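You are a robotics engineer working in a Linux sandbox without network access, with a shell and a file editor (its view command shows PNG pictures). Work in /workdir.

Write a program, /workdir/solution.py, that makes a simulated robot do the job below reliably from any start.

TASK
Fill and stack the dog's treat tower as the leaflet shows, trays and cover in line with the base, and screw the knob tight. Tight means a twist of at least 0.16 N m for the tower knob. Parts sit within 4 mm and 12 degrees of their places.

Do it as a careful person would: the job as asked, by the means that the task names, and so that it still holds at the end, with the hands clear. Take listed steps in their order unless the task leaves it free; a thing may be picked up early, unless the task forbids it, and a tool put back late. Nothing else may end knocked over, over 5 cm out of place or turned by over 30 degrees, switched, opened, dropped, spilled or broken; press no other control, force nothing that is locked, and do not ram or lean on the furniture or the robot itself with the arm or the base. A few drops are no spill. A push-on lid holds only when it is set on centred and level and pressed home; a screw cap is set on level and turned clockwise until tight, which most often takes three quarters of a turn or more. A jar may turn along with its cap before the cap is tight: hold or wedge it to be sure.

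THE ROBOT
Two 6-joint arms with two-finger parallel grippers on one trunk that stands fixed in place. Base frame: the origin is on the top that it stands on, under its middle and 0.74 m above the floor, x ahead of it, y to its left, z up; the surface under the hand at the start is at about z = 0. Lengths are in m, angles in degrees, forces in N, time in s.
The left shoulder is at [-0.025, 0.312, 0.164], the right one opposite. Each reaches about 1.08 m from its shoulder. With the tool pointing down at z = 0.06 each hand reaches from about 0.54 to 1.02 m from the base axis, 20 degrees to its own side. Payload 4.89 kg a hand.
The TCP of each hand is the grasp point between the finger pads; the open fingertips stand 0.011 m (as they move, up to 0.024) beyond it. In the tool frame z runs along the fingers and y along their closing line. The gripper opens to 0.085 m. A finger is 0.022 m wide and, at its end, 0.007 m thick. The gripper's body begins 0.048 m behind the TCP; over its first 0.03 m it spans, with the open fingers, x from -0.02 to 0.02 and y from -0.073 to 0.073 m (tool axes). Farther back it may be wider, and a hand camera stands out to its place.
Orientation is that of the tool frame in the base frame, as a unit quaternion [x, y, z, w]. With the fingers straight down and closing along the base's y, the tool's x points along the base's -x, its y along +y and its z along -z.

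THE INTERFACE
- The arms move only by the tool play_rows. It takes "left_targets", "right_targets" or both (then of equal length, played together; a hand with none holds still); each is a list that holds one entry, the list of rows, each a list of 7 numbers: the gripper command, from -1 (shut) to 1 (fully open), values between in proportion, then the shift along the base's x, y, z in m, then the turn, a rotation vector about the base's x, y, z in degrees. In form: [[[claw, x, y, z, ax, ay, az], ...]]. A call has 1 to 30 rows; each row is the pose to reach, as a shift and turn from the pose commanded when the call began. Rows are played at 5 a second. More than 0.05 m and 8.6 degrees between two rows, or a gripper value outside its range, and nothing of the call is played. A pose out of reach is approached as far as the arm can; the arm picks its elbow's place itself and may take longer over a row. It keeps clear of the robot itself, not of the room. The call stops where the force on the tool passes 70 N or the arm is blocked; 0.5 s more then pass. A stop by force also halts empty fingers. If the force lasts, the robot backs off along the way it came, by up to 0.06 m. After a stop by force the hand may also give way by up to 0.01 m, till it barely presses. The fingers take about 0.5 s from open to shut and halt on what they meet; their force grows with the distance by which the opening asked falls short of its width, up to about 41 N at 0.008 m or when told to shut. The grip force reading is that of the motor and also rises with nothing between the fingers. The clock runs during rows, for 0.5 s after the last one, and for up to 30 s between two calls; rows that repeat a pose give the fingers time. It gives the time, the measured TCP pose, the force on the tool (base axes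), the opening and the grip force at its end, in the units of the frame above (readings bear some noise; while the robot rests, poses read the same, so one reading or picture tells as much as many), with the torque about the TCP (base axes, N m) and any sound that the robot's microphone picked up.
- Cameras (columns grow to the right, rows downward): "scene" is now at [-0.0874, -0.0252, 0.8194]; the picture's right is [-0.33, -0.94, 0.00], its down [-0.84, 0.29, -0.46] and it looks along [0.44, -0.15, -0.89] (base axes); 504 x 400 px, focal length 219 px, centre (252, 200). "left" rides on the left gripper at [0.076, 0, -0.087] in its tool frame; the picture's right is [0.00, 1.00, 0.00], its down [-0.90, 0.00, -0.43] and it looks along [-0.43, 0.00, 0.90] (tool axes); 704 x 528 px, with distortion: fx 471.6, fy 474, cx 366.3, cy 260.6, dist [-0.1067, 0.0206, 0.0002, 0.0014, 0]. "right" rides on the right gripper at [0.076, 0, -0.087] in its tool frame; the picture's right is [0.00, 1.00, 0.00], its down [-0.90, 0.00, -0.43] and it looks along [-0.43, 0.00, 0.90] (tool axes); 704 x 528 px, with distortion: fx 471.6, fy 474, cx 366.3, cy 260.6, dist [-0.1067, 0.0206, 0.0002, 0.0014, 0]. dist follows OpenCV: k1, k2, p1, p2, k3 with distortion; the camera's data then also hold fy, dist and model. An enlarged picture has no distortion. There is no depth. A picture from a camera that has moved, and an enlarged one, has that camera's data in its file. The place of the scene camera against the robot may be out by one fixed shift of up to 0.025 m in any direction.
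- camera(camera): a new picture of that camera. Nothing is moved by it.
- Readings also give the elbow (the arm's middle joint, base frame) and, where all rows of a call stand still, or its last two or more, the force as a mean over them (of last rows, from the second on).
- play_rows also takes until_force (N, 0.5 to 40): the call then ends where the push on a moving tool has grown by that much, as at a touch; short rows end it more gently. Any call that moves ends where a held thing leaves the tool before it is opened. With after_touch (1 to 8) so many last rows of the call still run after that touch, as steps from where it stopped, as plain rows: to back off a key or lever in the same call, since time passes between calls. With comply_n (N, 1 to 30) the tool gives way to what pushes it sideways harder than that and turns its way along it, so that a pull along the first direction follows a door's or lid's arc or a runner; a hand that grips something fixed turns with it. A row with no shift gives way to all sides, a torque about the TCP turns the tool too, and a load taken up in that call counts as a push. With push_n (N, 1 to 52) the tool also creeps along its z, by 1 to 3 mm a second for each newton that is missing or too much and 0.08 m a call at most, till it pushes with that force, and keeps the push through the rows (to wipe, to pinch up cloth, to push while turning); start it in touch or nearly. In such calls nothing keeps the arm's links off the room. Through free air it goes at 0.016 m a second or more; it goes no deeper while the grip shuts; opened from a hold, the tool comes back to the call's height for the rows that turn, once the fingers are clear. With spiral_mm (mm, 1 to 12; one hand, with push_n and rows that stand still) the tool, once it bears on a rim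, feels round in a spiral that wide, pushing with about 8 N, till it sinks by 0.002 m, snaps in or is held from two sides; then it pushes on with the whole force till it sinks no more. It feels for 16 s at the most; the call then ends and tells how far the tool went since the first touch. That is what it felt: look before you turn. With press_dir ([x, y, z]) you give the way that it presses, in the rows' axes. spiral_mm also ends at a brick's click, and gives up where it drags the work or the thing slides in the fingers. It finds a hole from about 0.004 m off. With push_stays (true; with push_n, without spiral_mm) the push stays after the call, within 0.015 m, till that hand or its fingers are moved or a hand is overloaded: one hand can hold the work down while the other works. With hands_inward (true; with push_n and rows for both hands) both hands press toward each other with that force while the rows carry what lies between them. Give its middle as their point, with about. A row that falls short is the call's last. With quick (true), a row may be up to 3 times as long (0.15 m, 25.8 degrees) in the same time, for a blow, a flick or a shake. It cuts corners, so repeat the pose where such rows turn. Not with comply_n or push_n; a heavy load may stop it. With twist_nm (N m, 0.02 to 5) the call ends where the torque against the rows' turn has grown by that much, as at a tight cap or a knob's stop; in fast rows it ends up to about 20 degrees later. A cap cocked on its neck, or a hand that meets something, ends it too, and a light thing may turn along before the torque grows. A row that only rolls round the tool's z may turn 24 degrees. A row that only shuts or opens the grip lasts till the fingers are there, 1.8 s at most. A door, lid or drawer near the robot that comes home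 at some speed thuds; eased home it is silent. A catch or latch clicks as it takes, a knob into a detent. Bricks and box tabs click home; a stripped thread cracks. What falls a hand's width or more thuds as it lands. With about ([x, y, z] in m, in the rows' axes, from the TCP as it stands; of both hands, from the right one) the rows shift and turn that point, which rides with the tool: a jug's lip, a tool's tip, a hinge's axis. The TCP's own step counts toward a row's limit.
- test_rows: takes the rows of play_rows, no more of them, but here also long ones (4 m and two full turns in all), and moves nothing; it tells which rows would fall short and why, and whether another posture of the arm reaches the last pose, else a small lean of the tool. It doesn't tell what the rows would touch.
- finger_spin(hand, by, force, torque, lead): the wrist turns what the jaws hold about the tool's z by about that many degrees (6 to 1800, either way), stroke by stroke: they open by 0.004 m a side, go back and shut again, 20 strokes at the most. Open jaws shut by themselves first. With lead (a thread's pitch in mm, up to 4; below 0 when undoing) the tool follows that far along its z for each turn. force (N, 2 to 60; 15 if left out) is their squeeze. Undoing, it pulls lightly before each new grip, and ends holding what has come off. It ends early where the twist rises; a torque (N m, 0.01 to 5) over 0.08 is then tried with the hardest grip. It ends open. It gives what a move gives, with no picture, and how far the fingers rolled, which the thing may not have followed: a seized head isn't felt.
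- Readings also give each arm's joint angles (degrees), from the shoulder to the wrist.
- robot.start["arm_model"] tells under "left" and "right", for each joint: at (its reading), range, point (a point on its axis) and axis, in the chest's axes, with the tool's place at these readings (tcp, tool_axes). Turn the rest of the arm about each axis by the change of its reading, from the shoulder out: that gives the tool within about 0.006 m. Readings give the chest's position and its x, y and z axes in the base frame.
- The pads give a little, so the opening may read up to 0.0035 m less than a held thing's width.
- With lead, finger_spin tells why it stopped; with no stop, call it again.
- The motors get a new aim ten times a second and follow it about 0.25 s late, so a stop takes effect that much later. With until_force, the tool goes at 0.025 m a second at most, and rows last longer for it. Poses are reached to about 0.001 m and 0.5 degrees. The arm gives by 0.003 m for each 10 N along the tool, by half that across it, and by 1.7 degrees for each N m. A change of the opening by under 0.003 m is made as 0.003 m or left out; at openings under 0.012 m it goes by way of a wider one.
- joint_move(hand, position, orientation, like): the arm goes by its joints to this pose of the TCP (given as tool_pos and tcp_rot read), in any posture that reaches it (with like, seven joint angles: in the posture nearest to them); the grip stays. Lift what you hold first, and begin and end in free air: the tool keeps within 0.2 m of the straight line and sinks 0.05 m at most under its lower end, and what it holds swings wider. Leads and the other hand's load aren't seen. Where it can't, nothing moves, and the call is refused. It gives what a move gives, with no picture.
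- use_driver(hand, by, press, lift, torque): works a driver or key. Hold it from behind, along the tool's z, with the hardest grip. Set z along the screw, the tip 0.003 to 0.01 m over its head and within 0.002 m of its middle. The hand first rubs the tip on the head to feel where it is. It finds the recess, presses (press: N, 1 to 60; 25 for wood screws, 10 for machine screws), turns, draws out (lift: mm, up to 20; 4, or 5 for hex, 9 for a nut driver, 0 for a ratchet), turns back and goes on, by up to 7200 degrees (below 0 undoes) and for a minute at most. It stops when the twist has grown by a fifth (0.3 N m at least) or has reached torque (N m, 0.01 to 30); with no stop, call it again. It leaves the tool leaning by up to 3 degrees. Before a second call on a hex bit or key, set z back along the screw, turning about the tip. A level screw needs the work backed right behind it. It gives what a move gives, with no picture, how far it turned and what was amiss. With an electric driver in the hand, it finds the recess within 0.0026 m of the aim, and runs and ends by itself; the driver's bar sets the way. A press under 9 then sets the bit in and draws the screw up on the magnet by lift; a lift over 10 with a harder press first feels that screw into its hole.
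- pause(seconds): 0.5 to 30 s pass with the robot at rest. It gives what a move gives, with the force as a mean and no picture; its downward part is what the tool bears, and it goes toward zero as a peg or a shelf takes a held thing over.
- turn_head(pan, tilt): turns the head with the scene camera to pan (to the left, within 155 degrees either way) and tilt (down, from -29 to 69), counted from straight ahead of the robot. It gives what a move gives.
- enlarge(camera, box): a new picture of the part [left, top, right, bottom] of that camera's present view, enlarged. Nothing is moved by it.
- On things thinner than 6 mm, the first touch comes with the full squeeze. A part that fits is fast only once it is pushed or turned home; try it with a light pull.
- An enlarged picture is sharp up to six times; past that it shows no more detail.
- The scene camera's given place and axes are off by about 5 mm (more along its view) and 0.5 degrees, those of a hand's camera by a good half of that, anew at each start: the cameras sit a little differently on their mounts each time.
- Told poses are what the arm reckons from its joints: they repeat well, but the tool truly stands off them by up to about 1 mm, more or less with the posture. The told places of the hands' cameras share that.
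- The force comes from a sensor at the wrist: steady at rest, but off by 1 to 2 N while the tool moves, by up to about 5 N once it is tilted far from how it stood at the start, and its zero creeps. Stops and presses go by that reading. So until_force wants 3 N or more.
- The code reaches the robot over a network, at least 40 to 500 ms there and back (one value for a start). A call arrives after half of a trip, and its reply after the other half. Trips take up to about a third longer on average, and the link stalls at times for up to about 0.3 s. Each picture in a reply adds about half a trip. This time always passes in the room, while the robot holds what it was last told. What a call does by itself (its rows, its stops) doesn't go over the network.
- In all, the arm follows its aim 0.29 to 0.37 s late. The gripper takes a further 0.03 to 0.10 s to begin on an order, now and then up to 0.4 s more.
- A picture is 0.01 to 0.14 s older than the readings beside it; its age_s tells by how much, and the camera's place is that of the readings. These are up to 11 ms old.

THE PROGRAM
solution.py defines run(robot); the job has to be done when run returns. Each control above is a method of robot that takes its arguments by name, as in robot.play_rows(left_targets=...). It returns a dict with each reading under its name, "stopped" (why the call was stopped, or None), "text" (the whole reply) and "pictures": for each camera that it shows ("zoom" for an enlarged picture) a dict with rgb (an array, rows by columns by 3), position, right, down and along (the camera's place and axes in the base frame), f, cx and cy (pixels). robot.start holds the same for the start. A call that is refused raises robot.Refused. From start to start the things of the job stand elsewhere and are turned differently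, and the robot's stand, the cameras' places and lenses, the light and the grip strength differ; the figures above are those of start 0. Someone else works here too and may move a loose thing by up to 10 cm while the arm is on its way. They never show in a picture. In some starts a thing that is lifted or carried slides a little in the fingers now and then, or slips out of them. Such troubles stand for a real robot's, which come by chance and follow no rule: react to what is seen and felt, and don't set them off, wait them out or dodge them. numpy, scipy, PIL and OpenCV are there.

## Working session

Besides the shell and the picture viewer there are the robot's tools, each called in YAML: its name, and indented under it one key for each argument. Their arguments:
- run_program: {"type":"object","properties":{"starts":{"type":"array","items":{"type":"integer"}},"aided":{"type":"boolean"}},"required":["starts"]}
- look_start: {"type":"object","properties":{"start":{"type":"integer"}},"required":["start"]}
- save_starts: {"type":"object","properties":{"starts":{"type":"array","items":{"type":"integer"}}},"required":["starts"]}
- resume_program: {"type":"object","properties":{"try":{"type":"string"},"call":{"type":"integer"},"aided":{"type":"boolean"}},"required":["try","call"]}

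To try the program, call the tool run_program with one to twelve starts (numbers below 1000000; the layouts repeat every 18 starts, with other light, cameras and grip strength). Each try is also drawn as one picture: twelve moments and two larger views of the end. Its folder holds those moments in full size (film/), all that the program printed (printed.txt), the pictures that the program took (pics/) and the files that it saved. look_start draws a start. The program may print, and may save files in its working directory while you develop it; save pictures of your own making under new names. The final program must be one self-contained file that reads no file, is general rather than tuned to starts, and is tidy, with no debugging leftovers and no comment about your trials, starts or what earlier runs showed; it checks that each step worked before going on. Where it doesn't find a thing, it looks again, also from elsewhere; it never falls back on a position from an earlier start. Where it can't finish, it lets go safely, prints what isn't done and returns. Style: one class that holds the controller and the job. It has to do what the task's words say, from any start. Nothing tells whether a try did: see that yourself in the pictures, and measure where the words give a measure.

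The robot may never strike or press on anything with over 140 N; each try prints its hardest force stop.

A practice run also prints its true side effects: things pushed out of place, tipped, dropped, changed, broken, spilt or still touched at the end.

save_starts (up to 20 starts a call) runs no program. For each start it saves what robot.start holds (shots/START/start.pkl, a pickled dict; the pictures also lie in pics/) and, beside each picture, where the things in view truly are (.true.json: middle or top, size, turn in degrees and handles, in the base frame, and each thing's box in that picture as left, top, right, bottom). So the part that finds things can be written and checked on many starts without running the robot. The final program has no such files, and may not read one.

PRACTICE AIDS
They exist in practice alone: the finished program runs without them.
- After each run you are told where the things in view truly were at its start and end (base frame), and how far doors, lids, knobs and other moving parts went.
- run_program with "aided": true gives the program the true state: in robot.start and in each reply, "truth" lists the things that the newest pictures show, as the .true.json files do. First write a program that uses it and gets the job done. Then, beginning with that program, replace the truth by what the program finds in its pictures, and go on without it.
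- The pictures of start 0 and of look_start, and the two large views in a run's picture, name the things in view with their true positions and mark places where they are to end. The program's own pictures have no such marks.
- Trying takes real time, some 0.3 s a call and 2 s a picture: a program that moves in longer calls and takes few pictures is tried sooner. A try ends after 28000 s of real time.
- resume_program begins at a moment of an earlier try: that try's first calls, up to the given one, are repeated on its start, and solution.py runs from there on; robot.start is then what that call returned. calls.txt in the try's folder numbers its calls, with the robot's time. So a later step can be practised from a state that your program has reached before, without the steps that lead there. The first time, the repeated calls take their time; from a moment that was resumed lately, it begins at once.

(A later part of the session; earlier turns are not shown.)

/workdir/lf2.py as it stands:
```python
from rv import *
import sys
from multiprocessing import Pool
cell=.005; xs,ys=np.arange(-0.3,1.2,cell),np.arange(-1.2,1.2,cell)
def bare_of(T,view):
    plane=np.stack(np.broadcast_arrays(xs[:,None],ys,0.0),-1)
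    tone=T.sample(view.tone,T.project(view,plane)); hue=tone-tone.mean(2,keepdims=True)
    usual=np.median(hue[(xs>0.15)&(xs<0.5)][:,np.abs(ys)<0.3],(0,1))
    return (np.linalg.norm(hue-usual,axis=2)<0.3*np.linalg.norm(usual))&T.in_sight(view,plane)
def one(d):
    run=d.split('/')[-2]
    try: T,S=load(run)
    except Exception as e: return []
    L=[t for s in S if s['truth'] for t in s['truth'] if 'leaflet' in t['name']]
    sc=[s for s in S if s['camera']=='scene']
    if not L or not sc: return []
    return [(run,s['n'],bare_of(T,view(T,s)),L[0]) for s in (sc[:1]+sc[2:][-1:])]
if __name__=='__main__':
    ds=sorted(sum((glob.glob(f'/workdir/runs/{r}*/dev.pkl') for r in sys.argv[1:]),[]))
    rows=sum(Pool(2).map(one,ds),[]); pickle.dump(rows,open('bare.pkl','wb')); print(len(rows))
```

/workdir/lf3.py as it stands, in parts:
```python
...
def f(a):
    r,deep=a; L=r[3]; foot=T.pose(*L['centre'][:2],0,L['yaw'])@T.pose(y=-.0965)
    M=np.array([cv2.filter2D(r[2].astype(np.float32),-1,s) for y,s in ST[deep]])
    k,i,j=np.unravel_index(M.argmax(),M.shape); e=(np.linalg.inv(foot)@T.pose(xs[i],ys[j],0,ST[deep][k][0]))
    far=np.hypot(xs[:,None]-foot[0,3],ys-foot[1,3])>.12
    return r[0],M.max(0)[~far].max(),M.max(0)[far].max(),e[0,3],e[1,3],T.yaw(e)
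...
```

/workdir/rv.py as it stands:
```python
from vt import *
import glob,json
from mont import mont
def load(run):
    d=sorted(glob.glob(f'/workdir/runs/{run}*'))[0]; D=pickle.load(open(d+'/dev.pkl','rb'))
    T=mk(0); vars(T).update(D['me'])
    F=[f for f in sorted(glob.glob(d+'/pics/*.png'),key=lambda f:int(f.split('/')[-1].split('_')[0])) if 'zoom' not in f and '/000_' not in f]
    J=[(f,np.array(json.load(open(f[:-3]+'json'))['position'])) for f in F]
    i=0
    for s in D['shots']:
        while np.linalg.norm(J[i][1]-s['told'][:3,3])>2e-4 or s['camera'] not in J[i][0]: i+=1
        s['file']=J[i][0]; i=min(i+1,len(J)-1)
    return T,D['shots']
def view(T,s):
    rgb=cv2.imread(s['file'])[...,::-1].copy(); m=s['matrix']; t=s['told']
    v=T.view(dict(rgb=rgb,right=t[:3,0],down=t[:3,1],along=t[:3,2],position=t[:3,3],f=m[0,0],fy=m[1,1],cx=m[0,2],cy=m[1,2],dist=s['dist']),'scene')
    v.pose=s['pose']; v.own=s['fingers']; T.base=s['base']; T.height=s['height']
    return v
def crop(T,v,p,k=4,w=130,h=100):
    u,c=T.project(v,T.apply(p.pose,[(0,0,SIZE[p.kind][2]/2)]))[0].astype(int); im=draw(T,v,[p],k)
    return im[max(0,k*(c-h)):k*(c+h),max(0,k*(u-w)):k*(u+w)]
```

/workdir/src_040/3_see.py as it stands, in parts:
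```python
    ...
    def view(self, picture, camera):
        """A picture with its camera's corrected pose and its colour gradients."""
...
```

```bash
cd /workdir; cat > lf4.py <<'E'
exec(open('lf3.py').read().split("for d in(0,1):\n    o=")[0])
o=Pool(2).map(f,[(r,1) for r in R])
for x,r in sorted(zip(o,R),key=lambda z:z[0][1]-z[0][2])[:8]: print(x[0],r[1],np.round(x[1:],3),np.round(r[3]['centre'],3),r[3]['yaw'])
w=sorted(zip(o,R),key=lambda z:z[0][1]-z[0][2])[:3]
im=np.vstack([r[2].astype(np.uint8)[::-1,::-1]*255 for x,r in w]); cv2.imwrite('pics/a.png',im)
E
python3 lf4.py; cat src/0_head.py src/5_handle.py src/6_job.py
```

```text
035_start1023 1217 [ -0.028   0.751  -0.365  -0.187 -11.   ] [ 0.659 -0.05   0.133] -90.0
023_start27 7 [ 0.756  0.663 -0.022  0.009 -1.   ] [0.637 0.138 0.133] -100.0
041_start1031 653 [ 0.684  0.55  -0.003  0.002 -1.   ] [0.574 0.092 0.133] -84.0
041_start1033 8 [ 0.701  0.567 -0.011  0.028 -1.   ] [0.678 0.167 0.133] -92.0
038_start130 7 [ 0.756  0.62  -0.022  0.015 -1.   ] [0.681 0.185 0.133] -92.0
041_start1037 8 [ 0.775  0.637 -0.021  0.022 -1.   ] [0.659 0.096 0.133] -92.0
041_start1033 36 [ 0.713  0.569 -0.011  0.028 -1.   ] [0.678 0.167 0.133] -92.0
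035_start1025 8 [ 0.768  0.619 -0.011  0.035 -0.   ] [0.687 0.047 0.133] -87.0
"""Fills and stacks the dog's treat tower as its leaflet shows, and screws the knob tight.

Poses are 4 x 4 matrices in the robot's base frame. A part's frame lies in the middle of its
underside, with x along its length.
"""
from itertools import product
from types import SimpleNamespace

import cv2
import numpy as np
from scipy.optimize import least_squares
from scipy.sparse.csgraph import dijkstra
from scipy.spatial.transform import Rotation

# The leaflet's steps: each tray with the colour of its two treats, then cover, washer and knob.
LAYERS = (("blue", "beige"), ("yellow", "red"), ("purple", "green"), ("teal", "brown"))

# Length, width and height of the parts.
SIZE = {
    "base": (0.240, 0.120, 0.024),
    "tray": (0.204, 0.058, 0.023),
    "upturned tray": (0.204, 0.058, 0.023),
    "upright tray": (0.204, 0.023, 0.058),
    "cover": (0.204, 0.058, 0.012),
    "treat": (0.046, 0.024, 0.016),
    "upright treat": (0.046, 0.016, 0.024),
    "washer": (0.038, 0.038, 0.010),
    "knob": (0.042, 0.042, 0.028),
    "leaflet": (0.420, 0.185, 0.265),
}
SYMMETRY = {kind: {"washer": 1, "knob": 45}.get(kind, 180) for kind in SIZE if kind != "leaflet"}
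COLOURS = {
    ("base", "grey"): (85, 84, 81), ("cover", "orange"): (207, 111, 42),
    ("tray", "blue"): (60, 100, 162), ("tray", "yellow"): (212, 184, 52),
    ("tray", "purple"): (107, 69, 135), ("tray", "teal"): (50, 155, 138),
    ("treat", "beige"): (182, 143, 78), ("treat", "red"): (134, 50, 31),
    ("treat", "green"): (98, 112, 41), ("treat", "brown"): (78, 46, 24),
    ("washer", "white"): (215, 209, 199), ("knob", "red"): (175, 46, 33),
}
# The ways to grip a part: the fingertips' height over its underside, its width there, the hand's shift along the pads,
# its turn and its leans. A treat is taken by a pair of lobes, since its waist would wedge on the pads.
LEANS = range(-32, 49, 8)
GRIPS = {
    "tray": [(0.006, 0.045, shift, 0, LEANS[:-1]) for shift in (0, -0.054, 0.054)],
    "cover": [(0.002, 0.045, shift, 0, LEANS) for shift in (0, -0.054, 0.054)],
    "treat": [(0.007, 0.024, shift, 0, LEANS) for shift in (-0.014, 0.014)],
    "washer": [(0.002, 0.038, 0, 0, LEANS)],
    "knob": [(0.007, 0.042, 0, 0, [0])],
}
# Further ways that do for moving a part aside, such as a tray from pocket to pocket and a treat from end to end.
SPARE_GRIPS = {
    "tray": [(0.011, 0.062, 0, 90, range(-32, 33, 8))],
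    "upturned tray": [(0.004, 0.045, shift, 0, LEANS) for shift in (0, 0.054)],
    "upright tray": [(0.034, 0.023, 0, 0, LEANS)],
    "treat": [(0.007, 0.046, 0, turn, LEANS) for turn in (50, 70, 90, 110, 130)]
             + [(0.007, 0.046, shift, 90, LEANS) for shift in (-0.006, 0.006)],
    "upright treat": [(0.010, 0.016, 0, 0, LEANS)],
    "knob": [(0.007, 0.042, 0, 0, LEANS)],
}
# For a part that lies the wrong way up: the shift and turn from which it topples on to a place, and the grip for that.
TOPPLE = {
    "upturned tray": ((0.08, 0, 0.102, 0, -2.0, 0), (0.004, 0.045, 0.054, 0, (40, 48))),
    "upright tray": ((0, 0, 0.0065, 0.6, 0, 0), (0.034, 0.023, 0, 0, LEANS)),
    "upright treat": ((0, 0, 0.008, 1.05, 0, 0), (0.006, 0.046, 0, 90, LEANS)),
}
POST_TOP, POST_SHOULDER = 0.153, 0.138
POCKET_X, POCKET_DEPTH = 0.058, 0.019
DROP_SHIFT = 0.0016  # A treat that is let go tips, and lands this much nearer to the end that was held.
WIDE_RELEASE = 0.03  # By how much the fingers open to leave a part room to topple.
THREAD_PITCH_MM, KNOB_TWIST = 2.0, 26
TIGHT, KNOB_STOP = 0.25, 0.38  # Torques in N m: the least that counts as tight, and where twisting ends.

# The robot: the side on which each arm's links are set off, the links' lengths and the hand.
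SIDE = {"left": -1, "right": 1}
SHOULDER_Z, UPPER_ARM, FOREARM = 0.164, 0.425, 0.392
WRIST_ASIDE, WRIST_LINK, HAND_LENGTH = 0.134, 0.100, 0.242
FULL_OPENING = 0.085
SIGHT_LINE = np.linspace((0.076, 0, -0.087), (0, 0, 0.03), 12)  # From a hand's camera to just beyond its fingertips.
FINGERTIP = ((0.0, 0.0125, 0.029, 0.042, 0.055, 0.068, 0.085), (0.0237, 0.0242, 0.0236, 0.0223, 0.0199, 0.0167, 0.011))
DOWN = np.diag([-1.0, 1.0, -1.0, 1.0])

# How far a part may be off a guess, along and about its own axes (m and radians).
LYING = (0.01, 0.01, 0.0001, 0.0005, 0.0005, 0.2)
ROUGH = (0.01, 0.01, 0.015, 0.005, 0.005, 0.2)
IN_HAND = (0.0018, 0.001, 0.004, 0.005, 0.1, 0.04)
FALLEN = (0.01, 0.01, 0.01, 0.2, 0.2, 0.2)
ON_POST = (0.002, 0.002, 0.004, 0.005, 0.005, 0.2)
SWELL = 0.0004  # By how much an outline may look wider or narrower than it is.
GOOD_FIT, FAIR_FIT = 0.58, 0.42  # The share of an outline that has to match: anywhere, and where a part is expected.
FLAT_FIT = 0.8  # A treat with one end up on its pocket's rim matches less than this.
TRIES = 8


class TreatTower:
    """The robot's controller and the job."""

    class Trouble(Exception):
        """A step did not work."""

    def __init__(self, robot):
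        self.robot = robot
        self.state = robot.start
        self.random = np.random.default_rng(0)
        self.foot = {hand: np.array([*robot.start["arm_model"][hand]["point"][0][:2], 0.0]) for hand in SIDE}
        self.opening = dict.fromkeys(SIDE, FULL_OPENING)
        self.mount = {hand: np.eye(4) for hand in SIDE}
        self.wrist_error = {hand: np.zeros(2) for hand in SIDE}
        self.rest = {hand: self.tool(hand) for hand in SIDE}
        self.scene_shift = np.zeros(3)
        self.hand = "right"
        self.held = None
        self.site = self.pose()
        self.loose = []
        self.absent = []
        self.todo = self.steps()
        self.base = None
        self.leaflet = None
        self.height = SIZE["base"][2]
        self.table = np.array([[-np.inf, -np.inf], [np.inf, np.inf]])
        self.outlines = {kind: self.outline(kind) for kind in SYMMETRY}

    # ---------------------------------------------------------------- poses

    @staticmethod
    def pose(x=0.0, y=0.0, z=0.0, yaw=0.0, pitch=0.0):
        """A shift, followed by turns in degrees about z and then about the turned y."""
        pose = np.eye(4)
        pose[:3, :3] = Rotation.from_euler("ZY", [yaw, pitch], degrees=True).as_matrix()
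        pose[:3, 3] = x, y, z
        return pose

    @staticmethod
    def nudge(step):
        """The pose of a shift and a rotation vector, given as six numbers."""
        pose = np.eye(4)
        pose[:3, :3] = cv2.Rodrigues(np.array(step[3:6], float))[0]
        pose[:3, 3] = step[:3]
        return pose

    @staticmethod
    def apply(pose, points):
        return np.asarray(points) @ np.swapaxes(pose[..., :3, :3], -1, -2) + pose[..., None, :3, 3]

    @staticmethod
    def yaw(pose):
        return float(np.degrees(np.arctan2(pose[1, 0], pose[0, 0])))

    @staticmethod
    def wrap(angle, period=360.0):
        return (angle + period / 2) % period - period / 2

    @staticmethod
    def apart(a, b):
        """The level distance between two poses."""
        return float(np.linalg.norm(a[:2, 3] - b[:2, 3]))

    def raised(self, pose, by):
        return self.pose(z=by) @ pose

    def level(self, pose, z=0.0):
        """The pose that lies level at a height, straight under or over the given one."""
        return self.pose(*pose[:2, 3], z, self.yaw(pose))

    # ---------------------------------------------------------------- handling parts

    def grasp(self, grip, lean=0.0):
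        """The tool's pose in a part's frame: turned about the part's middle, shifted along the pads, and leaning."""
        height, width, shift, turn, _ = grip
        corner = 0.011 * np.sin(np.radians(lean))
        tips = self.pose(yaw=turn) @ self.pose(x=shift - corner, z=max(height, 0.002 + abs(corner)), pitch=lean)
        return tips @ self.pose(z=np.interp(width, *FINGERTIP)) @ DOWN

    def lowest(self, tool, opening):
        """The height of the fingertips' lowest corner."""
        outer = opening / 2 + 0.007
        corners = product((-0.011, 0.011), (-outer, outer), [np.interp(opening, *FINGERTIP)])
        return self.apply(tool, list(corners))[:, 2].min()

    def rises(self, tool, heights):
        return np.array([self.raised(tool, height) for height in heights])

    def descent(self, place, load):
        """Tool poses on a load's way down to its place, from over the post."""
        drop = POCKET_DEPTH - GRIPS["treat"][0][0] if load.kind == "treat" else 0
        return self.rises(place @ np.linalg.inv(load.pose), np.linspace(POST_TOP + 0.015 - place[2, 3], drop, 5))

    def room_at(self, hand, place, load):
        """The room that the hand has on its way down to a place, and as it lets go there."""
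        opening = load.width + (0.01 if self.at_tower(place) else WIDE_RELEASE)
        return self.clearance(hand, self.descent(place, load), min(opening, FULL_OPENING), boxes=self.tower_boxes()[2:])

    def at_tower(self, place):
        return self.apart(place, self.base) < 0.1

    def plans(self, part, target, grips, failed):
        """The ways to take a part to a place: by which hand, how gripped, and which way round."""
        kind, least = part.kind, 0.004 if self.at_tower(target) else -0.004
        turns = [self.pose(yaw=yaw) for yaw in range(0, 360, max(SYMMETRY[kind], 15))]
        around = [box for box in self.loose_boxes(part) if self.apart(box[0], part.pose) < 0.3]
        on_post, post = self.apart(part.pose, self.base) < 0.01, self.tower_boxes()[2]
        around += self.tower_boxes()[2 * on_post:]
        plans = []
        for hand, (grip, lean) in product(SIDE, [(grip, lean) for grip in grips for lean in grip[-1]]):
            depth, width, offset = grip[:3]
            grasp = self.grasp(grip, lean)
            load = SimpleNamespace(kind=kind, pose=np.linalg.inv(grasp), width=width)
            takes, puts = [], []
            for place in (target @ turn for turn in turns):
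                room = self.room_at(hand, place, load)
                if room > 0.004:
                    puts.append((100 * min(room, 0.016), place, self.to_polar(hand, self.descent(place, load)[0])))
            for turn, gap in product(turns if puts else (), (0.024, 0.014, 0.008)):
                tools = self.rises(part.pose @ turn @ grasp, (0, 0.015, 0.03))
                room = min(self.clearance(hand, tools, width + gap, boxes=around),
                           self.clearance(hand, tools, width, load) + 0.01, 0.02)
                room -= 0.004 * sum(plan.hand == hand and np.allclose(plan.source @ plan.grasp, tools[0], atol=0.2)
                                    for plan in failed)
                hidden = not on_post and self.outside(self.apply(tools, SIGHT_LINE).reshape(-1, 3), post).min() < 0.008
                if room > least and self.lowest(tools[0], width) > 0.001 and not hidden:
                    ease = 100 * room + 200 * min(room - 0.004, 0) + 50 * gap
                    takes.append((ease, part.pose @ turn, self.to_polar(hand, tools[-1]), gap))
            for (ease, source, here, gap), (room, place, there) in product(takes, puts):
                awkward = 0.01 * (np.hypot(*here[4:]) + np.hypot(*there[4:])) + 4 * abs(offset) + 2 * offset
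                far = 0.3 * self.polar_length(here, there) + 0.2 * (hand != self.hand) + 0.5 * here[1]
                plans.append(SimpleNamespace(merit=ease + room - awkward - far, part=part, hand=hand, grasp=grasp,
                                             load=load, opening=width + gap, source=source, target=place, depth=depth, info=(hand, offset, lean, ease / 100 - gap / 2, room / 100, grip[3])))
        return plans

    def loose_boxes(self, but=None):
        return [self.part_box(part.kind, part.pose) for part in self.loose if part is not but]

    def free_place(self, part):
        """A place on the table near a part, where it lies clear of everything and both hands reach it."""
        boxes = self.fixed_boxes() + self.tower_boxes() + self.loose_boxes(part)

        def merit(place):
            points = self.apply(place, self.outlines[part.kind].points[::4])
            room = min(self.outside(points, box).min() for box in boxes)
            reaches = np.linalg.norm(points[:, None] - list(self.foot.values()), axis=2)
            room = min(room, reaches.min() - 0.22, 0.85 - reaches.max(), self.apart(place, self.base) - 0.15, 0.05)
            return room - 0.05 * self.apart(place, part.pose)

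        xs, ys = (np.arange(low + 0.2, high - 0.2, 0.03) for low, high in self.table.T)
        return max((self.pose(x, y, 0, yaw) for x, y, yaw in product(xs, ys, (0, 90))), key=merit)

    def headroom(self, hand, tool, heights, opening, load):
        """The first of these heights over a tool pose at which there is room, or else the last; as a pose."""
        poses = self.rises(tool, heights)
        return next((pose for pose in poses if self.room_in(hand, pose, opening, load) > 0.012), poses[-1])

    def lifted(self, hand, tool, load):
        """How far a tool goes straight up with its load: a little from the table, and from the tower over the post."""
        part = tool @ load.pose
        if self.outside(part[None, :3, 3], self.box(self.base, *SIZE["base"][:2], 0, POST_TOP))[0] == 0:
            return self.raised(tool, max(POST_TOP + 0.015 - part[2, 3], 0))
        return self.headroom(hand, tool, (0.045, 0.03), load.width, load)

    def choose(self, parts, target, grips, failed):
        """The best plan for which there is a clear way from one of these like parts to a place; or None."""
        plans = [plan for part in parts for plan in self.plans(part, target, grips, failed)]
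        for plan in sorted(plans, key=lambda plan: -plan.merit)[:12]:
            lifted = self.lifted(plan.hand, plan.source @ plan.grasp, plan.load)
            if self.route(plan.hand, lifted, self.descent(plan.target, plan.load)[0], plan.opening, plan.load):
                self.note("plan", plan.part.colour, plan.part.kind, plan.info, target[:3, 3] * 1e3)
                failed.append(plan)
                return plan
        return None

    def approach(self, tool, heights):
        self.travel(self.hand, self.headroom(self.hand, tool, heights, self.span(self.hand), self.held))

    def take(self, plan):
        """Looks at a part from ever nearer, grips it and lifts it."""
        hand, part, kind = plan.hand, plan.part, plan.part.kind
        self.use(hand)
        self.opening[hand], self.site = plan.opening, part.pose
< truncated lines 285-393 >
...[2, 3] < clear:
            self.slide(hand, self.raised(tool, clear - tool[2, 3]))

    def set_down(self, place):
        """Brings the held part to a place outside the tower, or back on to it, until it touches."""
        hand, held = self.hand, self.held
        tool = place @ np.linalg.inv(held.pose)
        if not np.allclose(self.tool(hand)[:2], tool[:2], atol=0.03):
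            self.slide(hand, self.lifted(hand, self.tool(hand), held), 0.01)
            self.travel(hand, self.lifted(hand, tool, held))
        above = self.tool(hand)
        if self.lower(hand, self.raised(tool, -0.002), 5) > 0.006 and not self.state["stopped"]:
            self.slide(hand, above)
            raise self.Trouble(f"the {hand} hand can't set the {held.colour} {held.kind} down")

    def thread(self, place):
        """Lowers the held part over the post and on to the stack.

        Where the part lands on the post's sloping shoulder, the hand gives way toward the middle and tries again."""
        hand, held = self.hand, self.held
        self.line_up(place, POST_TOP + 0.008 - place[2, 3])
        drop = POST_SHOULDER - 0.008 - place[2, 3]
        aim = self.raised(place, drop) @ np.linalg.inv(held.pose)
        for angle in 2.4 * np.arange(10):
            left = self.lower(hand, aim, 6, 0.01)
            if left < 0.002 or left > 0.013:
                break
            given = self.tool(hand)[:2, 3] - aim[:2, 3]
            aim = self.pose(*1.5 * given + 0.0006 * np.array([np.cos(angle), np.sin(angle)])) @ aim
            self.slide(hand, self.raised(aim, left + 0.003))
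        seat = self.raised(self.tool(hand), aim[2, 3] - drop - 0.006 - self.tool(hand)[2, 3])
        if left >= 0.002 or not 0.0008 < self.lower(hand, seat, 8, 0.01) < 0.0105:
            raise self.Trouble(f"the {held.colour} {held.kind} didn't seat on the stack")

    def drop_in(self, place, tray):
        """Lowers the held treat into its pocket, as far as the fingers go."""
        hand, held = self.hand, self.held
        pocket = np.linalg.inv(self.base @ tray.place) @ place
        seen = self.placed(self.line_up(place, POCKET_DEPTH + 0.012), tray)
        if seen is None or not self.in_line(tray, seen):
            raise self.Trouble(f"the {tray.colour} tray is not as it was put")
        grasp = np.linalg.inv(held.pose)
        tool = seen @ pocket @ self.pose(x=np.copysign(DROP_SHIFT, -self.apply(grasp, [(0, 0, 0.024)])[0, 0])) @ grasp
        tool = self.raised(tool, max(self.height + 0.001 - self.lowest(tool, held.width), 0))
        self.slide(hand, self.raised(tool, self.tool(hand)[2, 3] - tool[2, 3]))
        if self.lower(hand, tool, 4, 0.003) > 0.003:
            raise self.Trouble(f"the {held.colour} treat didn't go into its pocket")

    def spin(self, by):
        """Runs the knob down its thread, lightly. Returns whether it has met resistance."""
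        self.state = self.robot.finger_spin(hand=self.hand, by=by, force=20, torque=0.08, lead=THREAD_PITCH_MM)
        self.note("spin", self.state["stopped"], self.state["fingers rolled"], self.tool(self.hand)[:3, 3] * 1e3)
        return bool(self.state["stopped"])

    def twist(self):
        """Turns the knob on in small steps with the hardest grip. Returns the greatest torque that it took.

        The turn is kept so short that the tower stays in line even if it should turn along."""
        hand, torques = self.hand, []
        slack = self.state[f"{hand}_ft_torque"][2]
        self.grip(hand, 0.0)
        start = self.tool(hand)
        for angle in range(2, KNOB_TWIST + 1, 2):
            self.play(hand, [start @ self.pose(yaw=angle)] * 2)
            torques.append(self.state[f"{hand}_ft_torque"][2] - slack)
            if torques[-1] > KNOB_STOP:
                break
        self.note("twist", np.array(torques) * 100)
        return max(torques)

    def start_thread(self, place):
        """Sets the held knob on the post's tip and gives it its first turn."""
        self.line_up(place, POST_TOP + 0.008 - place[2, 3])
        if self.lower(self.hand, self.raised(place, 0.007) @ np.linalg.inv(self.held.pose), 4, 0.012) > 0.007:
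            raise self.Trouble("the knob didn't take the thread")
        self.held = None
        self.spin(540)

    def reach_knob(self, seen):
        """Puts the open fingers round the knob on the post, where the wrist has room to twist."""
        hand = self.hand
        self.opening[hand] = SIZE["knob"][1] + 0.02

        def ease(tool):
            ends = np.array([tool, tool @ self.pose(yaw=KNOB_TWIST)])
            room = min(self.clearance(hand, ends, self.opening[hand]), 0.02)
            return room - 1e-5 * abs(self.joints(hand, ends).roll[0])

        tool = max((seen @ self.pose(yaw=yaw) @ self.grasp(GRIPS["knob"][0]) for yaw in range(0, 360, 45)), key=ease)
        self.approach(tool, (0.045,))
        if self.lower(hand, tool, 6, 0.002) > 0.002:
            raise self.Trouble("the fingers met something at the knob")

    def tighten(self, step, seen):
        """Screws the knob down on to the washer, and then tight."""
        met, torque = False, 0.0
        for _ in range(8):
            self.reach_knob(seen)
            if met and seen[2, 3] < step.place[2, 3] + 0.006:
                met, torque = False, self.twist()
            else:
                met = self.spin(900)
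            self.let_go()
            seen = self.placed(self.look(self.hand), step)
            if seen is None:
                raise self.Trouble("the knob is not on the post")
            if torque > TIGHT:
                return
        raise self.Trouble("the knob is not screwed down tight")

    # ---------------------------------------------------------------- the job

    def steps(self):
        """The leaflet's steps, each with the part's place in the base's frame."""
        steps, z = [], SIZE["base"][2]

        def add(kind, colour, place, tray=None):
            steps.append(SimpleNamespace(kind=kind, colour=colour, place=place, found=place, tray=tray, failed=[]))
            return steps[-1]

        for tray_colour, treat_colour in LAYERS:
            tray = add("tray", tray_colour, self.pose(z=z))
            z += SIZE["tray"][2]
            for x in (-POCKET_X, POCKET_X):
                add("treat", treat_colour, self.pose(x, 0, z - POCKET_DEPTH), tray)
        for kind, colour in (("cover", "orange"), ("washer", "white"), ("knob", "red")):
            add(kind, colour, self.pose(z=z))
            z += SIZE[kind][2]
        return steps

    def find(self, step):
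        """The loose parts for a step. If the scene camera shows none, the hand cameras search."""
        near = step.failed[-1].source if step.failed else self.base
        return self.among(self.loose, step) or [
            SimpleNamespace(kind=step.kind, colour=step.colour, pose=self.sweep(step.kind, step.colour, near))]

    def in_pocket(self, view, colour, place, blockers):
        """The pose of a treat that lies flat in a pocket; or None."""
        seen = self.spot(view, "treat", colour, place, 0.01, blockers)
        fit = None if seen is None else self.fit([view], "treat", seen, 0.002, LYING, blockers)
        return seen if fit and fit.score > FLAT_FIT and self.apart(seen, place) < 0.005 else None

    def placed(self, view, step):
        """The pose of a step's part, if the picture shows it on the post or in its pocket; else None."""
        place, blockers = self.base @ step.place, self.tower_boxes()[2:] + self.load_boxes()
        if step.kind == "knob":
            fits = [self.fit([view], "knob", place @ self.pose(z=z, yaw=yaw), 0.003, ON_POST)
                    for z, yaw in product((0, 0.004, 0.008, 0.012), (0, 15, 30))]
            best = max(filter(None, fits), key=lambda fit: fit.score, default=None)
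            seen = best.pose if best and best.score > FAIR_FIT and self.suits(view, best, step.colour) else None
        elif step.kind == "treat":
            seen = self.in_pocket(view, step.colour, place, blockers)
        else:
            seen = self.spot(view, step.kind, step.colour, self.base @ step.found, 0.01, blockers)
        if seen is None or self.apart(seen, place) > 0.008:
            return None
        step.found = np.linalg.inv(self.base) @ seen
        error = np.linalg.inv(place) @ seen  # DEV
        self.note("placed", step.kind, error[:3, 3] * 1e3, self.yaw(error), part=(step.kind, seen))
        return seen

    def in_line(self, step, seen):
        """Whether a placed part is turned as it should be. That matters for the trays and the cover."""
        turn = self.wrap(self.yaw(seen) - self.yaw(self.base), SYMMETRY[step.kind])
        return step.kind not in ("tray", "cover") or abs(turn) < 3

    def lies_flat(self, part, height):
        return self.distance(part.kind, part.pose, self.level(part.pose, height)) < 0.006

    def move_aside(self, part, failed):
        """Lays a part on a free place of the table, the right way up if it can. Returns whether it is moved."""
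        place = self.free_place(part)
        ways = [(place, GRIPS.get(part.kind, []) + SPARE_GRIPS.get(part.kind, []))]
        if part.kind in TOPPLE:
            tilt, grip = TOPPLE[part.kind]
            ways = [(place @ self.pose(yaw=yaw) @ self.nudge(tilt), [grip]) for yaw in (0, 180)] + ways
        plan = next(filter(None, (self.choose([part], target, grips, failed) for target, grips in ways)), None)
        if plan is not None:
            self.take(plan)
            self.set_down(plan.target)
            self.let_go(WIDE_RELEASE)
            part.pose = plan.target
        return plan is not None

    def put_right(self, step):
        """Looks for a step's part from three sides, where it was last handled.

        Returns the pose of a treat that lies flat in its pocket after all. A part that lies aslant, on its side or on
        something is moved aside."""
        place = self.base @ step.place
        for part in self.look_round(step, self.level(self.site)[:3, 3]):
            in_the_way = step.kind == "treat" and self.apart(part.pose, place) < 0.03
            if in_the_way and part.kind == "treat" and self.lies_flat(part, place[2, 3]):
                return part.pose
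            odd = part.kind != step.kind or not self.lies_flat(part, 0.0)
            mistaken = [other for other in self.among(self.loose, step) if self.apart(other.pose, part.pose) < 0.025]
            self.note("round", part.kind, round(part.score, 2), bool(odd), len(mistaken), self.missing(step), part.pose[:3, 3] * 1e3, float(np.degrees(np.arccos(min(part.pose[2, 2], 1)))), part=(part.kind, part.pose))
            if odd and (in_the_way or mistaken or self.missing(step)):
                known = self.loose
                self.loose = [other for other in known if all(other is not one for one in mistaken)]
                if self.move_aside(part, step.failed):
                    raise self.Trouble(f"the {step.colour} {step.kind} didn't lie flat on the table")
                self.loose = known
        return None

    def bring(self, step, parts):
        """Takes one of the parts to a step's place, and returns where it is seen then."""
        target = self.base @ step.place
        plan = self.choose(parts, target, GRIPS[step.kind], step.failed)
        if plan is None and self.move_aside(parts[0], step.failed):
            plan = self.choose(parts[:1], target, GRIPS[step.kind], step.failed)
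        if plan is None:
            raise self.Trouble(f"no hand can take the {step.colour} {step.kind} to its place")
        self.take(plan)
        place = self.carry(plan)
        if step.kind == "knob":
            self.start_thread(place)
        elif step.kind == "treat":
            self.drop_in(place, step.tray)
        else:
            self.thread(place)
        self.let_go()
        seen = self.placed(self.look(self.hand), step)
        if seen is None or not self.in_line(step, seen):
            raise self.Trouble(f"the {step.colour} {step.kind} is not in its place")
        return seen

    def do(self, step, again):
        """Does one of the leaflet's steps. After a trouble, it first looks how things stand."""
        seen = None
        if again:
            if step.tray is None:
                self.base = self.level(self.sweep("base", "grey", self.base))
            else:
                self.do(step.tray, again)
            view = self.look_down((self.base @ step.place)[:3, 3])
            self.measure_base(view)
            seen = self.placed(view, step)
            if seen is None:
                self.survey()
                seen = self.put_right(step)
        if seen is None:
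            seen = self.bring(step, self.find(step))
        elif not self.in_line(step, seen):
            seen = self.bring(step, [SimpleNamespace(kind=step.kind, colour=step.colour, pose=seen)])
        if step.kind == "knob":
            self.tighten(step, seen)

    def withdraw(self):
        """Sets down what the working hand holds, and lifts the hand away."""
        if self.holding():
            try:
                self.set_down(self.held.source)
            except self.Trouble:
                below = self.level(self.tool(self.hand) @ self.held.pose)
                self.lower(self.hand, below @ np.linalg.inv(self.held.pose), 5)
        self.let_go()

    def persist(self, action):
        """Does an action, and tries it anew after a trouble."""
        for attempt in range(TRIES):
            try:
                return action(attempt > 0)
            except (self.Trouble, self.robot.Refused) as trouble:
                self.note("TROUBLE", trouble, self.width(self.hand) * 1e3, self.tool(self.hand)[:3, 3] * 1e3)
                self.note("LOOK", self.look(self.hand).noise)
                self.withdraw()
                if attempt == TRIES - 1:
                    raise

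    def note(self, *words, part=None):
        pass

    def build(self):
        while self.todo:
            step = self.todo[0]
            if step.kind in ("tray", "cover"):
                self.height = step.place[2, 3] + SIZE[step.kind][2]
            self.persist(lambda again: self.do(step, again))
            self.todo.pop(0)

    def run(self):
        self.state = self.robot.turn_head(pan=0, tilt=62)
        for hand in SIDE:
            self.slide(hand, self.raised(self.tool(hand), max(0.45 - self.tool(hand)[2, 3], 0)), 0.04)
            self.rest[hand] = self.tool(hand)
        try:
            self.persist(lambda again: self.get_bearings())
            self.build()
            self.persist(lambda again: self.park_both())
        except (self.Trouble, self.robot.Refused) as trouble:
            print(f"Stopped because {trouble}.")
        if self.todo:
            print("Not done:", ", ".join(f"{step.colour} {step.kind}" for step in self.todo))
        else:
            print("The tower is filled and stacked, and its knob is tight.")


def run(robot):
    TreatTower(robot).run()
```

```bash
cd /workdir; cat > lf5.py <<'E'
from lf2 import *
T,S=load('035_start1023'); s=[s for s in S if s['n']==1217][0]
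v=view(T,s); b=bare_of(T,v)
a=cv2.resize(v.rgb[...,::-1].astype(np.uint8),None,fx=1.5,fy=1.5)
m=cv2.cvtColor(cv2.resize(b.astype(np.uint8)[::-1,::-1]*255,(a.shape[1],a.shape[0])),cv2.COLOR_GRAY2BGR)
cv2.imwrite('pics/a.png',np.hstack([a,m])); print(s['camera'],v.rgb.shape)
E
python3 lf5.py; sed -n 105,235p src/5_handle.py
```

```text
scene (400, 504, 3)

    def approach(self, tool, heights):
        self.travel(self.hand, self.headroom(self.hand, tool, heights, self.span(self.hand), self.held))

    def take(self, plan):
        """Looks at a part from ever nearer, grips it and lifts it."""
        hand, part, kind = plan.hand, plan.part, plan.part.kind
        self.use(hand)
        self.opening[hand], self.site = plan.opening, part.pose
        self.approach(plan.source @ plan.grasp, (0.11, 0.08, 0.05, 0.03))
        pose = plan.source
        for height in (SIZE[kind][2] - plan.depth + 0.012, 0, None):
            view = self.look(hand)
            seen = self.spot(view, kind, part.colour, pose, 0.03, self.tower_boxes()[2:])
            if seen is None or (kind == "tray" and pose is plan.source and not self.pockets_show(view, seen)):
                self.absent.append(part)
                raise self.Trouble(f"no {part.colour} {kind} lies where one was seen")
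            if self.distance(kind, seen, pose) > (0.015 if height else 0.003):
                raise self.Trouble(f"the {part.colour} {kind} is not where it was seen")
            self.note("seen", (np.linalg.inv(pose) @ seen)[:3, 3] * 1e3, self.yaw(np.linalg.inv(pose) @ seen), part=(kind, seen))
            pose = seen
            if height:
                self.slide(hand, self.raised(pose @ plan.grasp, height))
            elif height == 0 and self.lower(hand, pose @ plan.grasp, 6, 0.002) > 0.002:
                raise self.Trouble(f"the fingers met something at the {part.colour} {kind}")
        closed = self.grip(hand, 0.0)
        self.note("grip", closed * 1e3, self.state[f"{hand}_gripper_force"])
        if not -0.005 < closed - plan.load.width < 0.004:
            raise self.Trouble(f"the fingers missed the {part.colour} {kind}")
        self.held = SimpleNamespace(kind=kind, colour=part.colour, pose=plan.load.pose, source=pose, width=closed)
        self.loose = [other for other in self.loose if other is not part]
        if self.slide(hand, self.lifted(hand, self.tool(hand), self.held), 0.012):
            raise self.Trouble(f"the {part.colour} {kind} didn't come up")

    def holding(self):
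        return self.held is not None and self.width(self.hand) > self.held.width - 0.004

    def check_hold(self, view):
        """Measures how the held part sits in the fingers."""
        held, tool = self.held, self.tool(self.hand)
        pose, pads = tool @ held.pose, tool @ self.pose(z=0.015)
        best, score = None, 0.33 if held.kind == "knob" else 0.45  # The knob's near rim hardly shows against its wall.
        yaws = (0, -7, 7) if held.kind == "treat" else (0,)
        for pitches, xs in (((0, -5, 5), (0,)), ((0, -7, 7, -15, 15, -25, 25), (0, -0.005, 0.005, -0.01, 0.01))):
            for yaw, pitch, x, z in product(yaws, pitches, xs, (0, -0.005, 0.005)):
                guess = pads @ self.pose(yaw=yaw, pitch=pitch) @ np.linalg.inv(pads) @ pose @ self.pose(x=x, z=z)
                fit = self.fit([view], held.kind, guess, 0.003, IN_HAND)
                doubt = 0.1 * any((yaw, pitch, x, z)) + 10 * abs(x) + 4 * abs(z) + 0.002 * abs(pitch)
                if fit is not None and fit.score - doubt > score:
                    best, score = fit, fit.score - doubt
            if score > 0.62:
                break
        if not self.holding() or best is None:
            raise self.Trouble(f"the {held.colour} {held.kind} has slipped")
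        before, now = (self.project(view, self.apply(where, best.points)) for where in (pose, best.pose))
        moved = np.linalg.norm(now - before, axis=1).mean()
        change = np.linalg.inv(pose) @ best.pose  # DEV
        self.note("hold", round(score, 2), len(pitches), round(moved, 1), change[:3, 3] * 1e3, Rotation.from_matrix(change[:3, :3]).as_rotvec(degrees=True), part=(held.kind, best.pose))
        if moved > 6:
            held.pose = np.linalg.inv(tool) @ best.pose

    def load_boxes(self):
        return [self.part_box(self.held.kind, self.tool(self.hand) @ self.held.pose)] if self.held else []

    def sight_base(self, view, over):
        """Goes to where, near a pose over the tower, the camera sees most of the base, and measures the base."""
        hand, outline = self.hand, self.outlines["base"]

        def merit(tool):
            if self.room_in(hand, tool, self.width(hand), self.held) < 0.012:
                return -1
            relative = self.tool(hand) @ np.linalg.inv(tool)
            blockers = [(relative @ middle, half) for middle, half in self.tower_boxes()[1:]] + self.load_boxes()
            seen = self.in_sight(view, self.apply(relative @ self.base, outline.points), blockers)
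            return seen[outline.facing < 0].mean() + seen[outline.facing == 0].mean() - self.apart(tool, over)

        shifts = product(np.arange(-0.15, 0.16, 0.05), repeat=2)
        self.measure_base(self.look_from(max((self.pose(x, y, 0.01) @ over for x, y in shifts), key=merit)))

    def measure_base(self, view):
        base = self.spot(view, "base", "grey", self.base, 0.03, self.load_boxes())
        if base is None or self.apart(base, self.base) > 0.02:
            raise self.Trouble("the tower is not where it was seen")
        self.note("base", (np.linalg.inv(self.base) @ base)[:3, 3] * 1e3, self.yaw(np.linalg.inv(self.base) @ base), part=("base", base))
        self.base = self.level(base)

    def carry(self, plan):
        """Brings the held part over its place. Returns the place, as newly measured."""
        hand, held, place = self.hand, self.held, np.linalg.inv(self.base) @ plan.target
        view = self.look(hand)
        self.check_hold(view)
        self.sight_base(view, self.descent(self.base @ place, held)[0])
        place = self.base @ place
        self.travel(hand, self.descent(place, held)[0])
        return place

    def line_up(self, place, height):
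        """Holds the part at a height over its place, however it sits in the fingers by now. Returns the picture."""
        hand, held = self.hand, self.held
        for _ in range(3):
            before = held.pose
            tool = self.raised(place, height) @ np.linalg.inv(held.pose)
            if self.room_at(hand, place, held) < 0.002 or self.slide(hand, tool):
                raise self.Trouble(f"the {held.colour} {held.kind} has turned in the fingers")
            view = self.look(hand)
            self.check_hold(view)
            if held.pose is before:
                break
        return view

    def let_go(self, by=0.014):
        """Opens the fingers and lifts them straight up; at the tower, over the post's height."""
        hand = self.hand
        self.grip(hand, self.width(hand) + by)
        self.held = None
        tool = self.tool(hand)
        clear = POST_TOP + 0.07 if self.base is not None and self.apart(tool, self.base) < 0.16 else 0.09
        if tool[2, 3] < clear:
            self.slide(hand, self.raised(tool, clear - tool[2, 3]))

    def set_down(self, place):
        """Brings the held part to a place outside the tower, or back on to it, until it touches."""
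        hand, held = self.hand, self.held
        tool = place @ np.linalg.inv(held.pose)
        if not np.allclose(self.tool(hand)[:2], tool[:2], atol=0.03):
            self.slide(hand, self.lifted(hand, self.tool(hand), held), 0.01)
            self.travel(hand, self.lifted(hand, tool, held))
        above = self.tool(hand)
        if self.lower(hand, self.raised(tool, -0.002), 5) > 0.006 and not self.state["stopped"]:
            self.slide(hand, above)
            raise self.Trouble(f"the {hand} hand can't set the {held.colour} {held.kind} down")
```

View /workdir/pics/a.png

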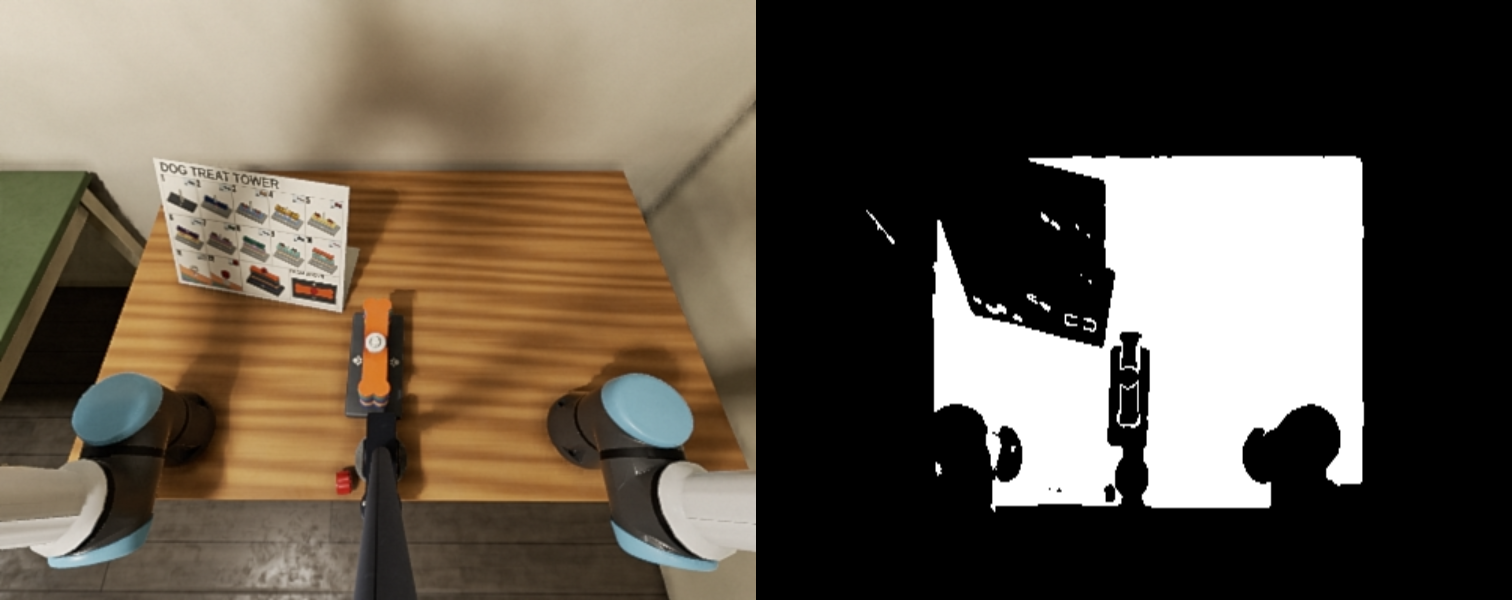

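```bash
cd /workdir; cat > lf5.py <<'E'
from lf2 import *
T,S=load('035_start1023')
last=None
for s in S:
    for t in s['truth'] or []:
        if 'leaflet' in t['name']:
            k=(tuple(np.round(t['centre'],2)),round(t['yaw']))
            if k!=last: print(s['n'],s['camera'],k)
            last=k
print([s['n'] for s in S if s['camera']=='scene'])
E
python3 lf5.py; ls runs/035_start1023; tail -5 runs/035_start1023/printed.txt
```

```text
251 right ((np.float64(0.66), np.float64(-0.05), np.float64(0.13)), -90)
775 right ((np.float64(0.55), np.float64(0.22), np.float64(0.13)), -104)
791 right ((np.float64(0.39), np.float64(0.42), np.float64(0.13)), -132)
799 left ((np.float64(0.46), np.float64(0.28), np.float64(0.13)), -102)
818 left ((np.float64(0.46), np.float64(0.28), np.float64(0.13)), -101)
[7, 55, 71, 86, 233, 351, 413, 514, 596, 712, 833, 945, 1057, 1108, 1217]
calls.txt
dev.pkl
film
film.png
leaflet.png
log.txt
pics
printed.txt
solution.py
Stopped because the red knob is nowhere in sight.
Not done: red knob
```

```bash
cd /workdir; cat > lf5.py <<'E'
src=open('lf3.py').read()
from lf2 import *
exec("grid="+src.split("\ngrid=")[1].split("for d in(0,1):\n    o=")[0])
T,S=load('035_start1023')
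L=dict(centre=[.659,-.05,.133],yaw=-90)
for s in S:
    if s['camera']=='scene':
        r=('x',s['n'],bare_of(T,view(T,s)),L)
        print(s['n'],[np.round(f((r,d))[1:],2).tolist() for d in(0,1)])
print([(s['n'],s['camera'],np.round(s['tool'][:3,3],2).tolist() if 'tool' in s else None) for s in S if 712<s['n']<830][:60])
print(S[0].keys())
E
python3 lf5.py; grep -n "TROUBLE\|DROP" runs/035_start1023/log.txt | cut -c1-170 | tail -20; sed -n 725,800p runs/035_start1023/calls.txt | cut -c1-150
```

```text
22:77 210s c98 TROUBLE no blue tray lies where one was seen 69.20 [ 456.9 -264.7   55.3]
115:223 579s c169 DROP treat [ 579.5 -298.7  178.4] rel base [ 393.7 -292.5] h 0.070 [('red bone treat', [0.602, -0.319, 0.008], 164.0, 0), ('red bone treat', [0.141, 0.0
116:223 579s c169 TROUBLE the right hand didn't get there (dropped) 0.00 [ 597.9 -308.8  206.3]
186:340 888s c261 DROP treat [306.3  42.3 147.5] rel base [105.7  37. ] h 0.093 [('green bone treat', [0.141, 0.012, 0.082], 177.0, 0), ('green bone treat', [0.328, 0.137
187:340 888s c261 TROUBLE the right hand didn't get there (dropped) 0.00 [292.6  43.2 178. ]
221:405 1066s c348 DROP tray [290.2 241.1  91.8] rel base [ 80.5 234.7] h 0.116 [('teal swing tray', [0.282, 0.241, 0.012], -135.0, 0)]
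222:405 1066s c348 TROUBLE the right hand didn't get there (dropped) 0.00 [257.6 198.6 119.7]
278:506 1313s c425 DROP cover [203.1 162.2 175.5] rel base [ -3.7 152. ] h 0.128 [('orange tower cover', [0.201, 0.163, 0.006], -3.0, 0)]
279:506 1313s c425 TROUBLE the right hand didn't get there (dropped) 0.00 [149.3 165.  199.7]
321:587 1521s c503 DROP knob [ 99.2  10.5 178. ] rel base [-99.5  -4.7] h 0.128 [('tower knob', [-0.04, 0.07, 0.019], 6.0, 90)]
322:587 1521s c503 TROUBLE the right hand didn't get there (dropped) 0.00 [ 99.4  10.7 207.2]
325:703 1903s c575 TROUBLE the red knob is nowhere in sight 85.30 [193.6 530.  269.5]
331:824 2312s c648 TROUBLE the red knob is nowhere in sight 85.30 [194.3 529.6 269.8]
336:936 2685s c723 TROUBLE the red knob is nowhere in sight 85.30 [195.5 529.9 270.1]
340:1048 3057s c795 TROUBLE the red knob is nowhere in sight 85.30 [195.8 529.4 269.8]
344:1100 3203s c852 TROUBLE no hand can take the red knob to its place 84.80 [195.1 -50.6 270.3]
348:1208 3554s c919 TROUBLE the red knob is nowhere in sight 85.30 [195.1 529.6 270.4]
352:1320 3923s c988 TROUBLE the red knob is nowhere in sight 85.30 [195.9 529.8 270.4]
725 1934.4 s enlarge
726 1935.0 s enlarge
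727 1935.6 s enlarge
728 1972.8 s play_rows
729 1974.4 s play_rows
730 1974.8 s camera
731 1980.1 s play_rows
732 1980.5 s camera
733 1985.8 s play_rows
734 1986.2 s camera
735 1996.8 s play_rows
736 1997.2 s camera
737 2000.4 s play_rows
738 2000.9 s camera
739 2004.4 s play_rows
740 2004.8 s camera
741 2008.5 s play_rows
742 2008.9 s camera
743 2012.3 s play_rows
744 2012.7 s camera
745 2020.0 s play_rows
746 2021.6 s play_rows
747 2022.0 s camera
748 2030.2 s play_rows
749 2033.0 s play_rows
750 2040.5 s play_rows
751 2042.7 s play_rows
752 2043.2 s camera
753 2048.2 s play_rows
754 2048.7 s camera
755 2055.1 s play_rows
756 2055.5 s camera
757 2061.4 s play_rows
758 2061.9 s camera
759 2065.3 s play_rows
760 2065.8 s camera
761 2070.8 s play_rows
762 2071.2 s camera
763 2078.0 s play_rows
764 2078.4 s camera
765 2085.9 s play_rows
766 2093.3 s play_rows
767 2095.7 s play_rows
768 2096.1 s camera
769 2104.4 s play_rows
770 2106.8 s play_rows
771 2113.9 s play_rows
772 2118.1 s play_rows
773 2118.6 s camera
774 2125.9 s play_rows
775 2126.3 s camera
776 2132.2 s play_rows
777 2132.5 s camera
778 2136.2 s play_rows
779 2136.7 s camera
780 2141.8 s play_rows
781 2148.9 s play_rows
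782 2150.5 s play_rows
783 2150.9 s camera
784 2158.9 s play_rows
785 2160.5 s play_rows
786 2167.6 s play_rows
787 2171.0 s play_rows
788 2171.4 s camera
789 2179.4 s play_rows
790 2182.8 s play_rows
791 2183.3 s camera
792 2191.2 s play_rows
793 2195.6 s play_rows
794 2196.0 s camera
795 2203.8 s play_rows
796 2205.5 s play_rows
797 2212.7 s play_rows
798 2216.5 s play_rows
799 2217.0 s camera
800 2225.1 s play_rowsTraceback (most recent call last):
  File "/workdir/lf5.py", line 3, in <module>
    exec("grid="+src.split("\ngrid=")[1].split("for d in(0,1):\n    o=")[0])
    ~~~~^^^^^^^^^^^^^^^^^^^^^^^^^^^^^^^^^^^^^^^^^^^^^^^^^^^^^^^^^^^^^^^^^^^^
  File "<string>", line 18, in <module>
  File "<string>", line 5, in stencils
NameError: name 'T' is not defined
```

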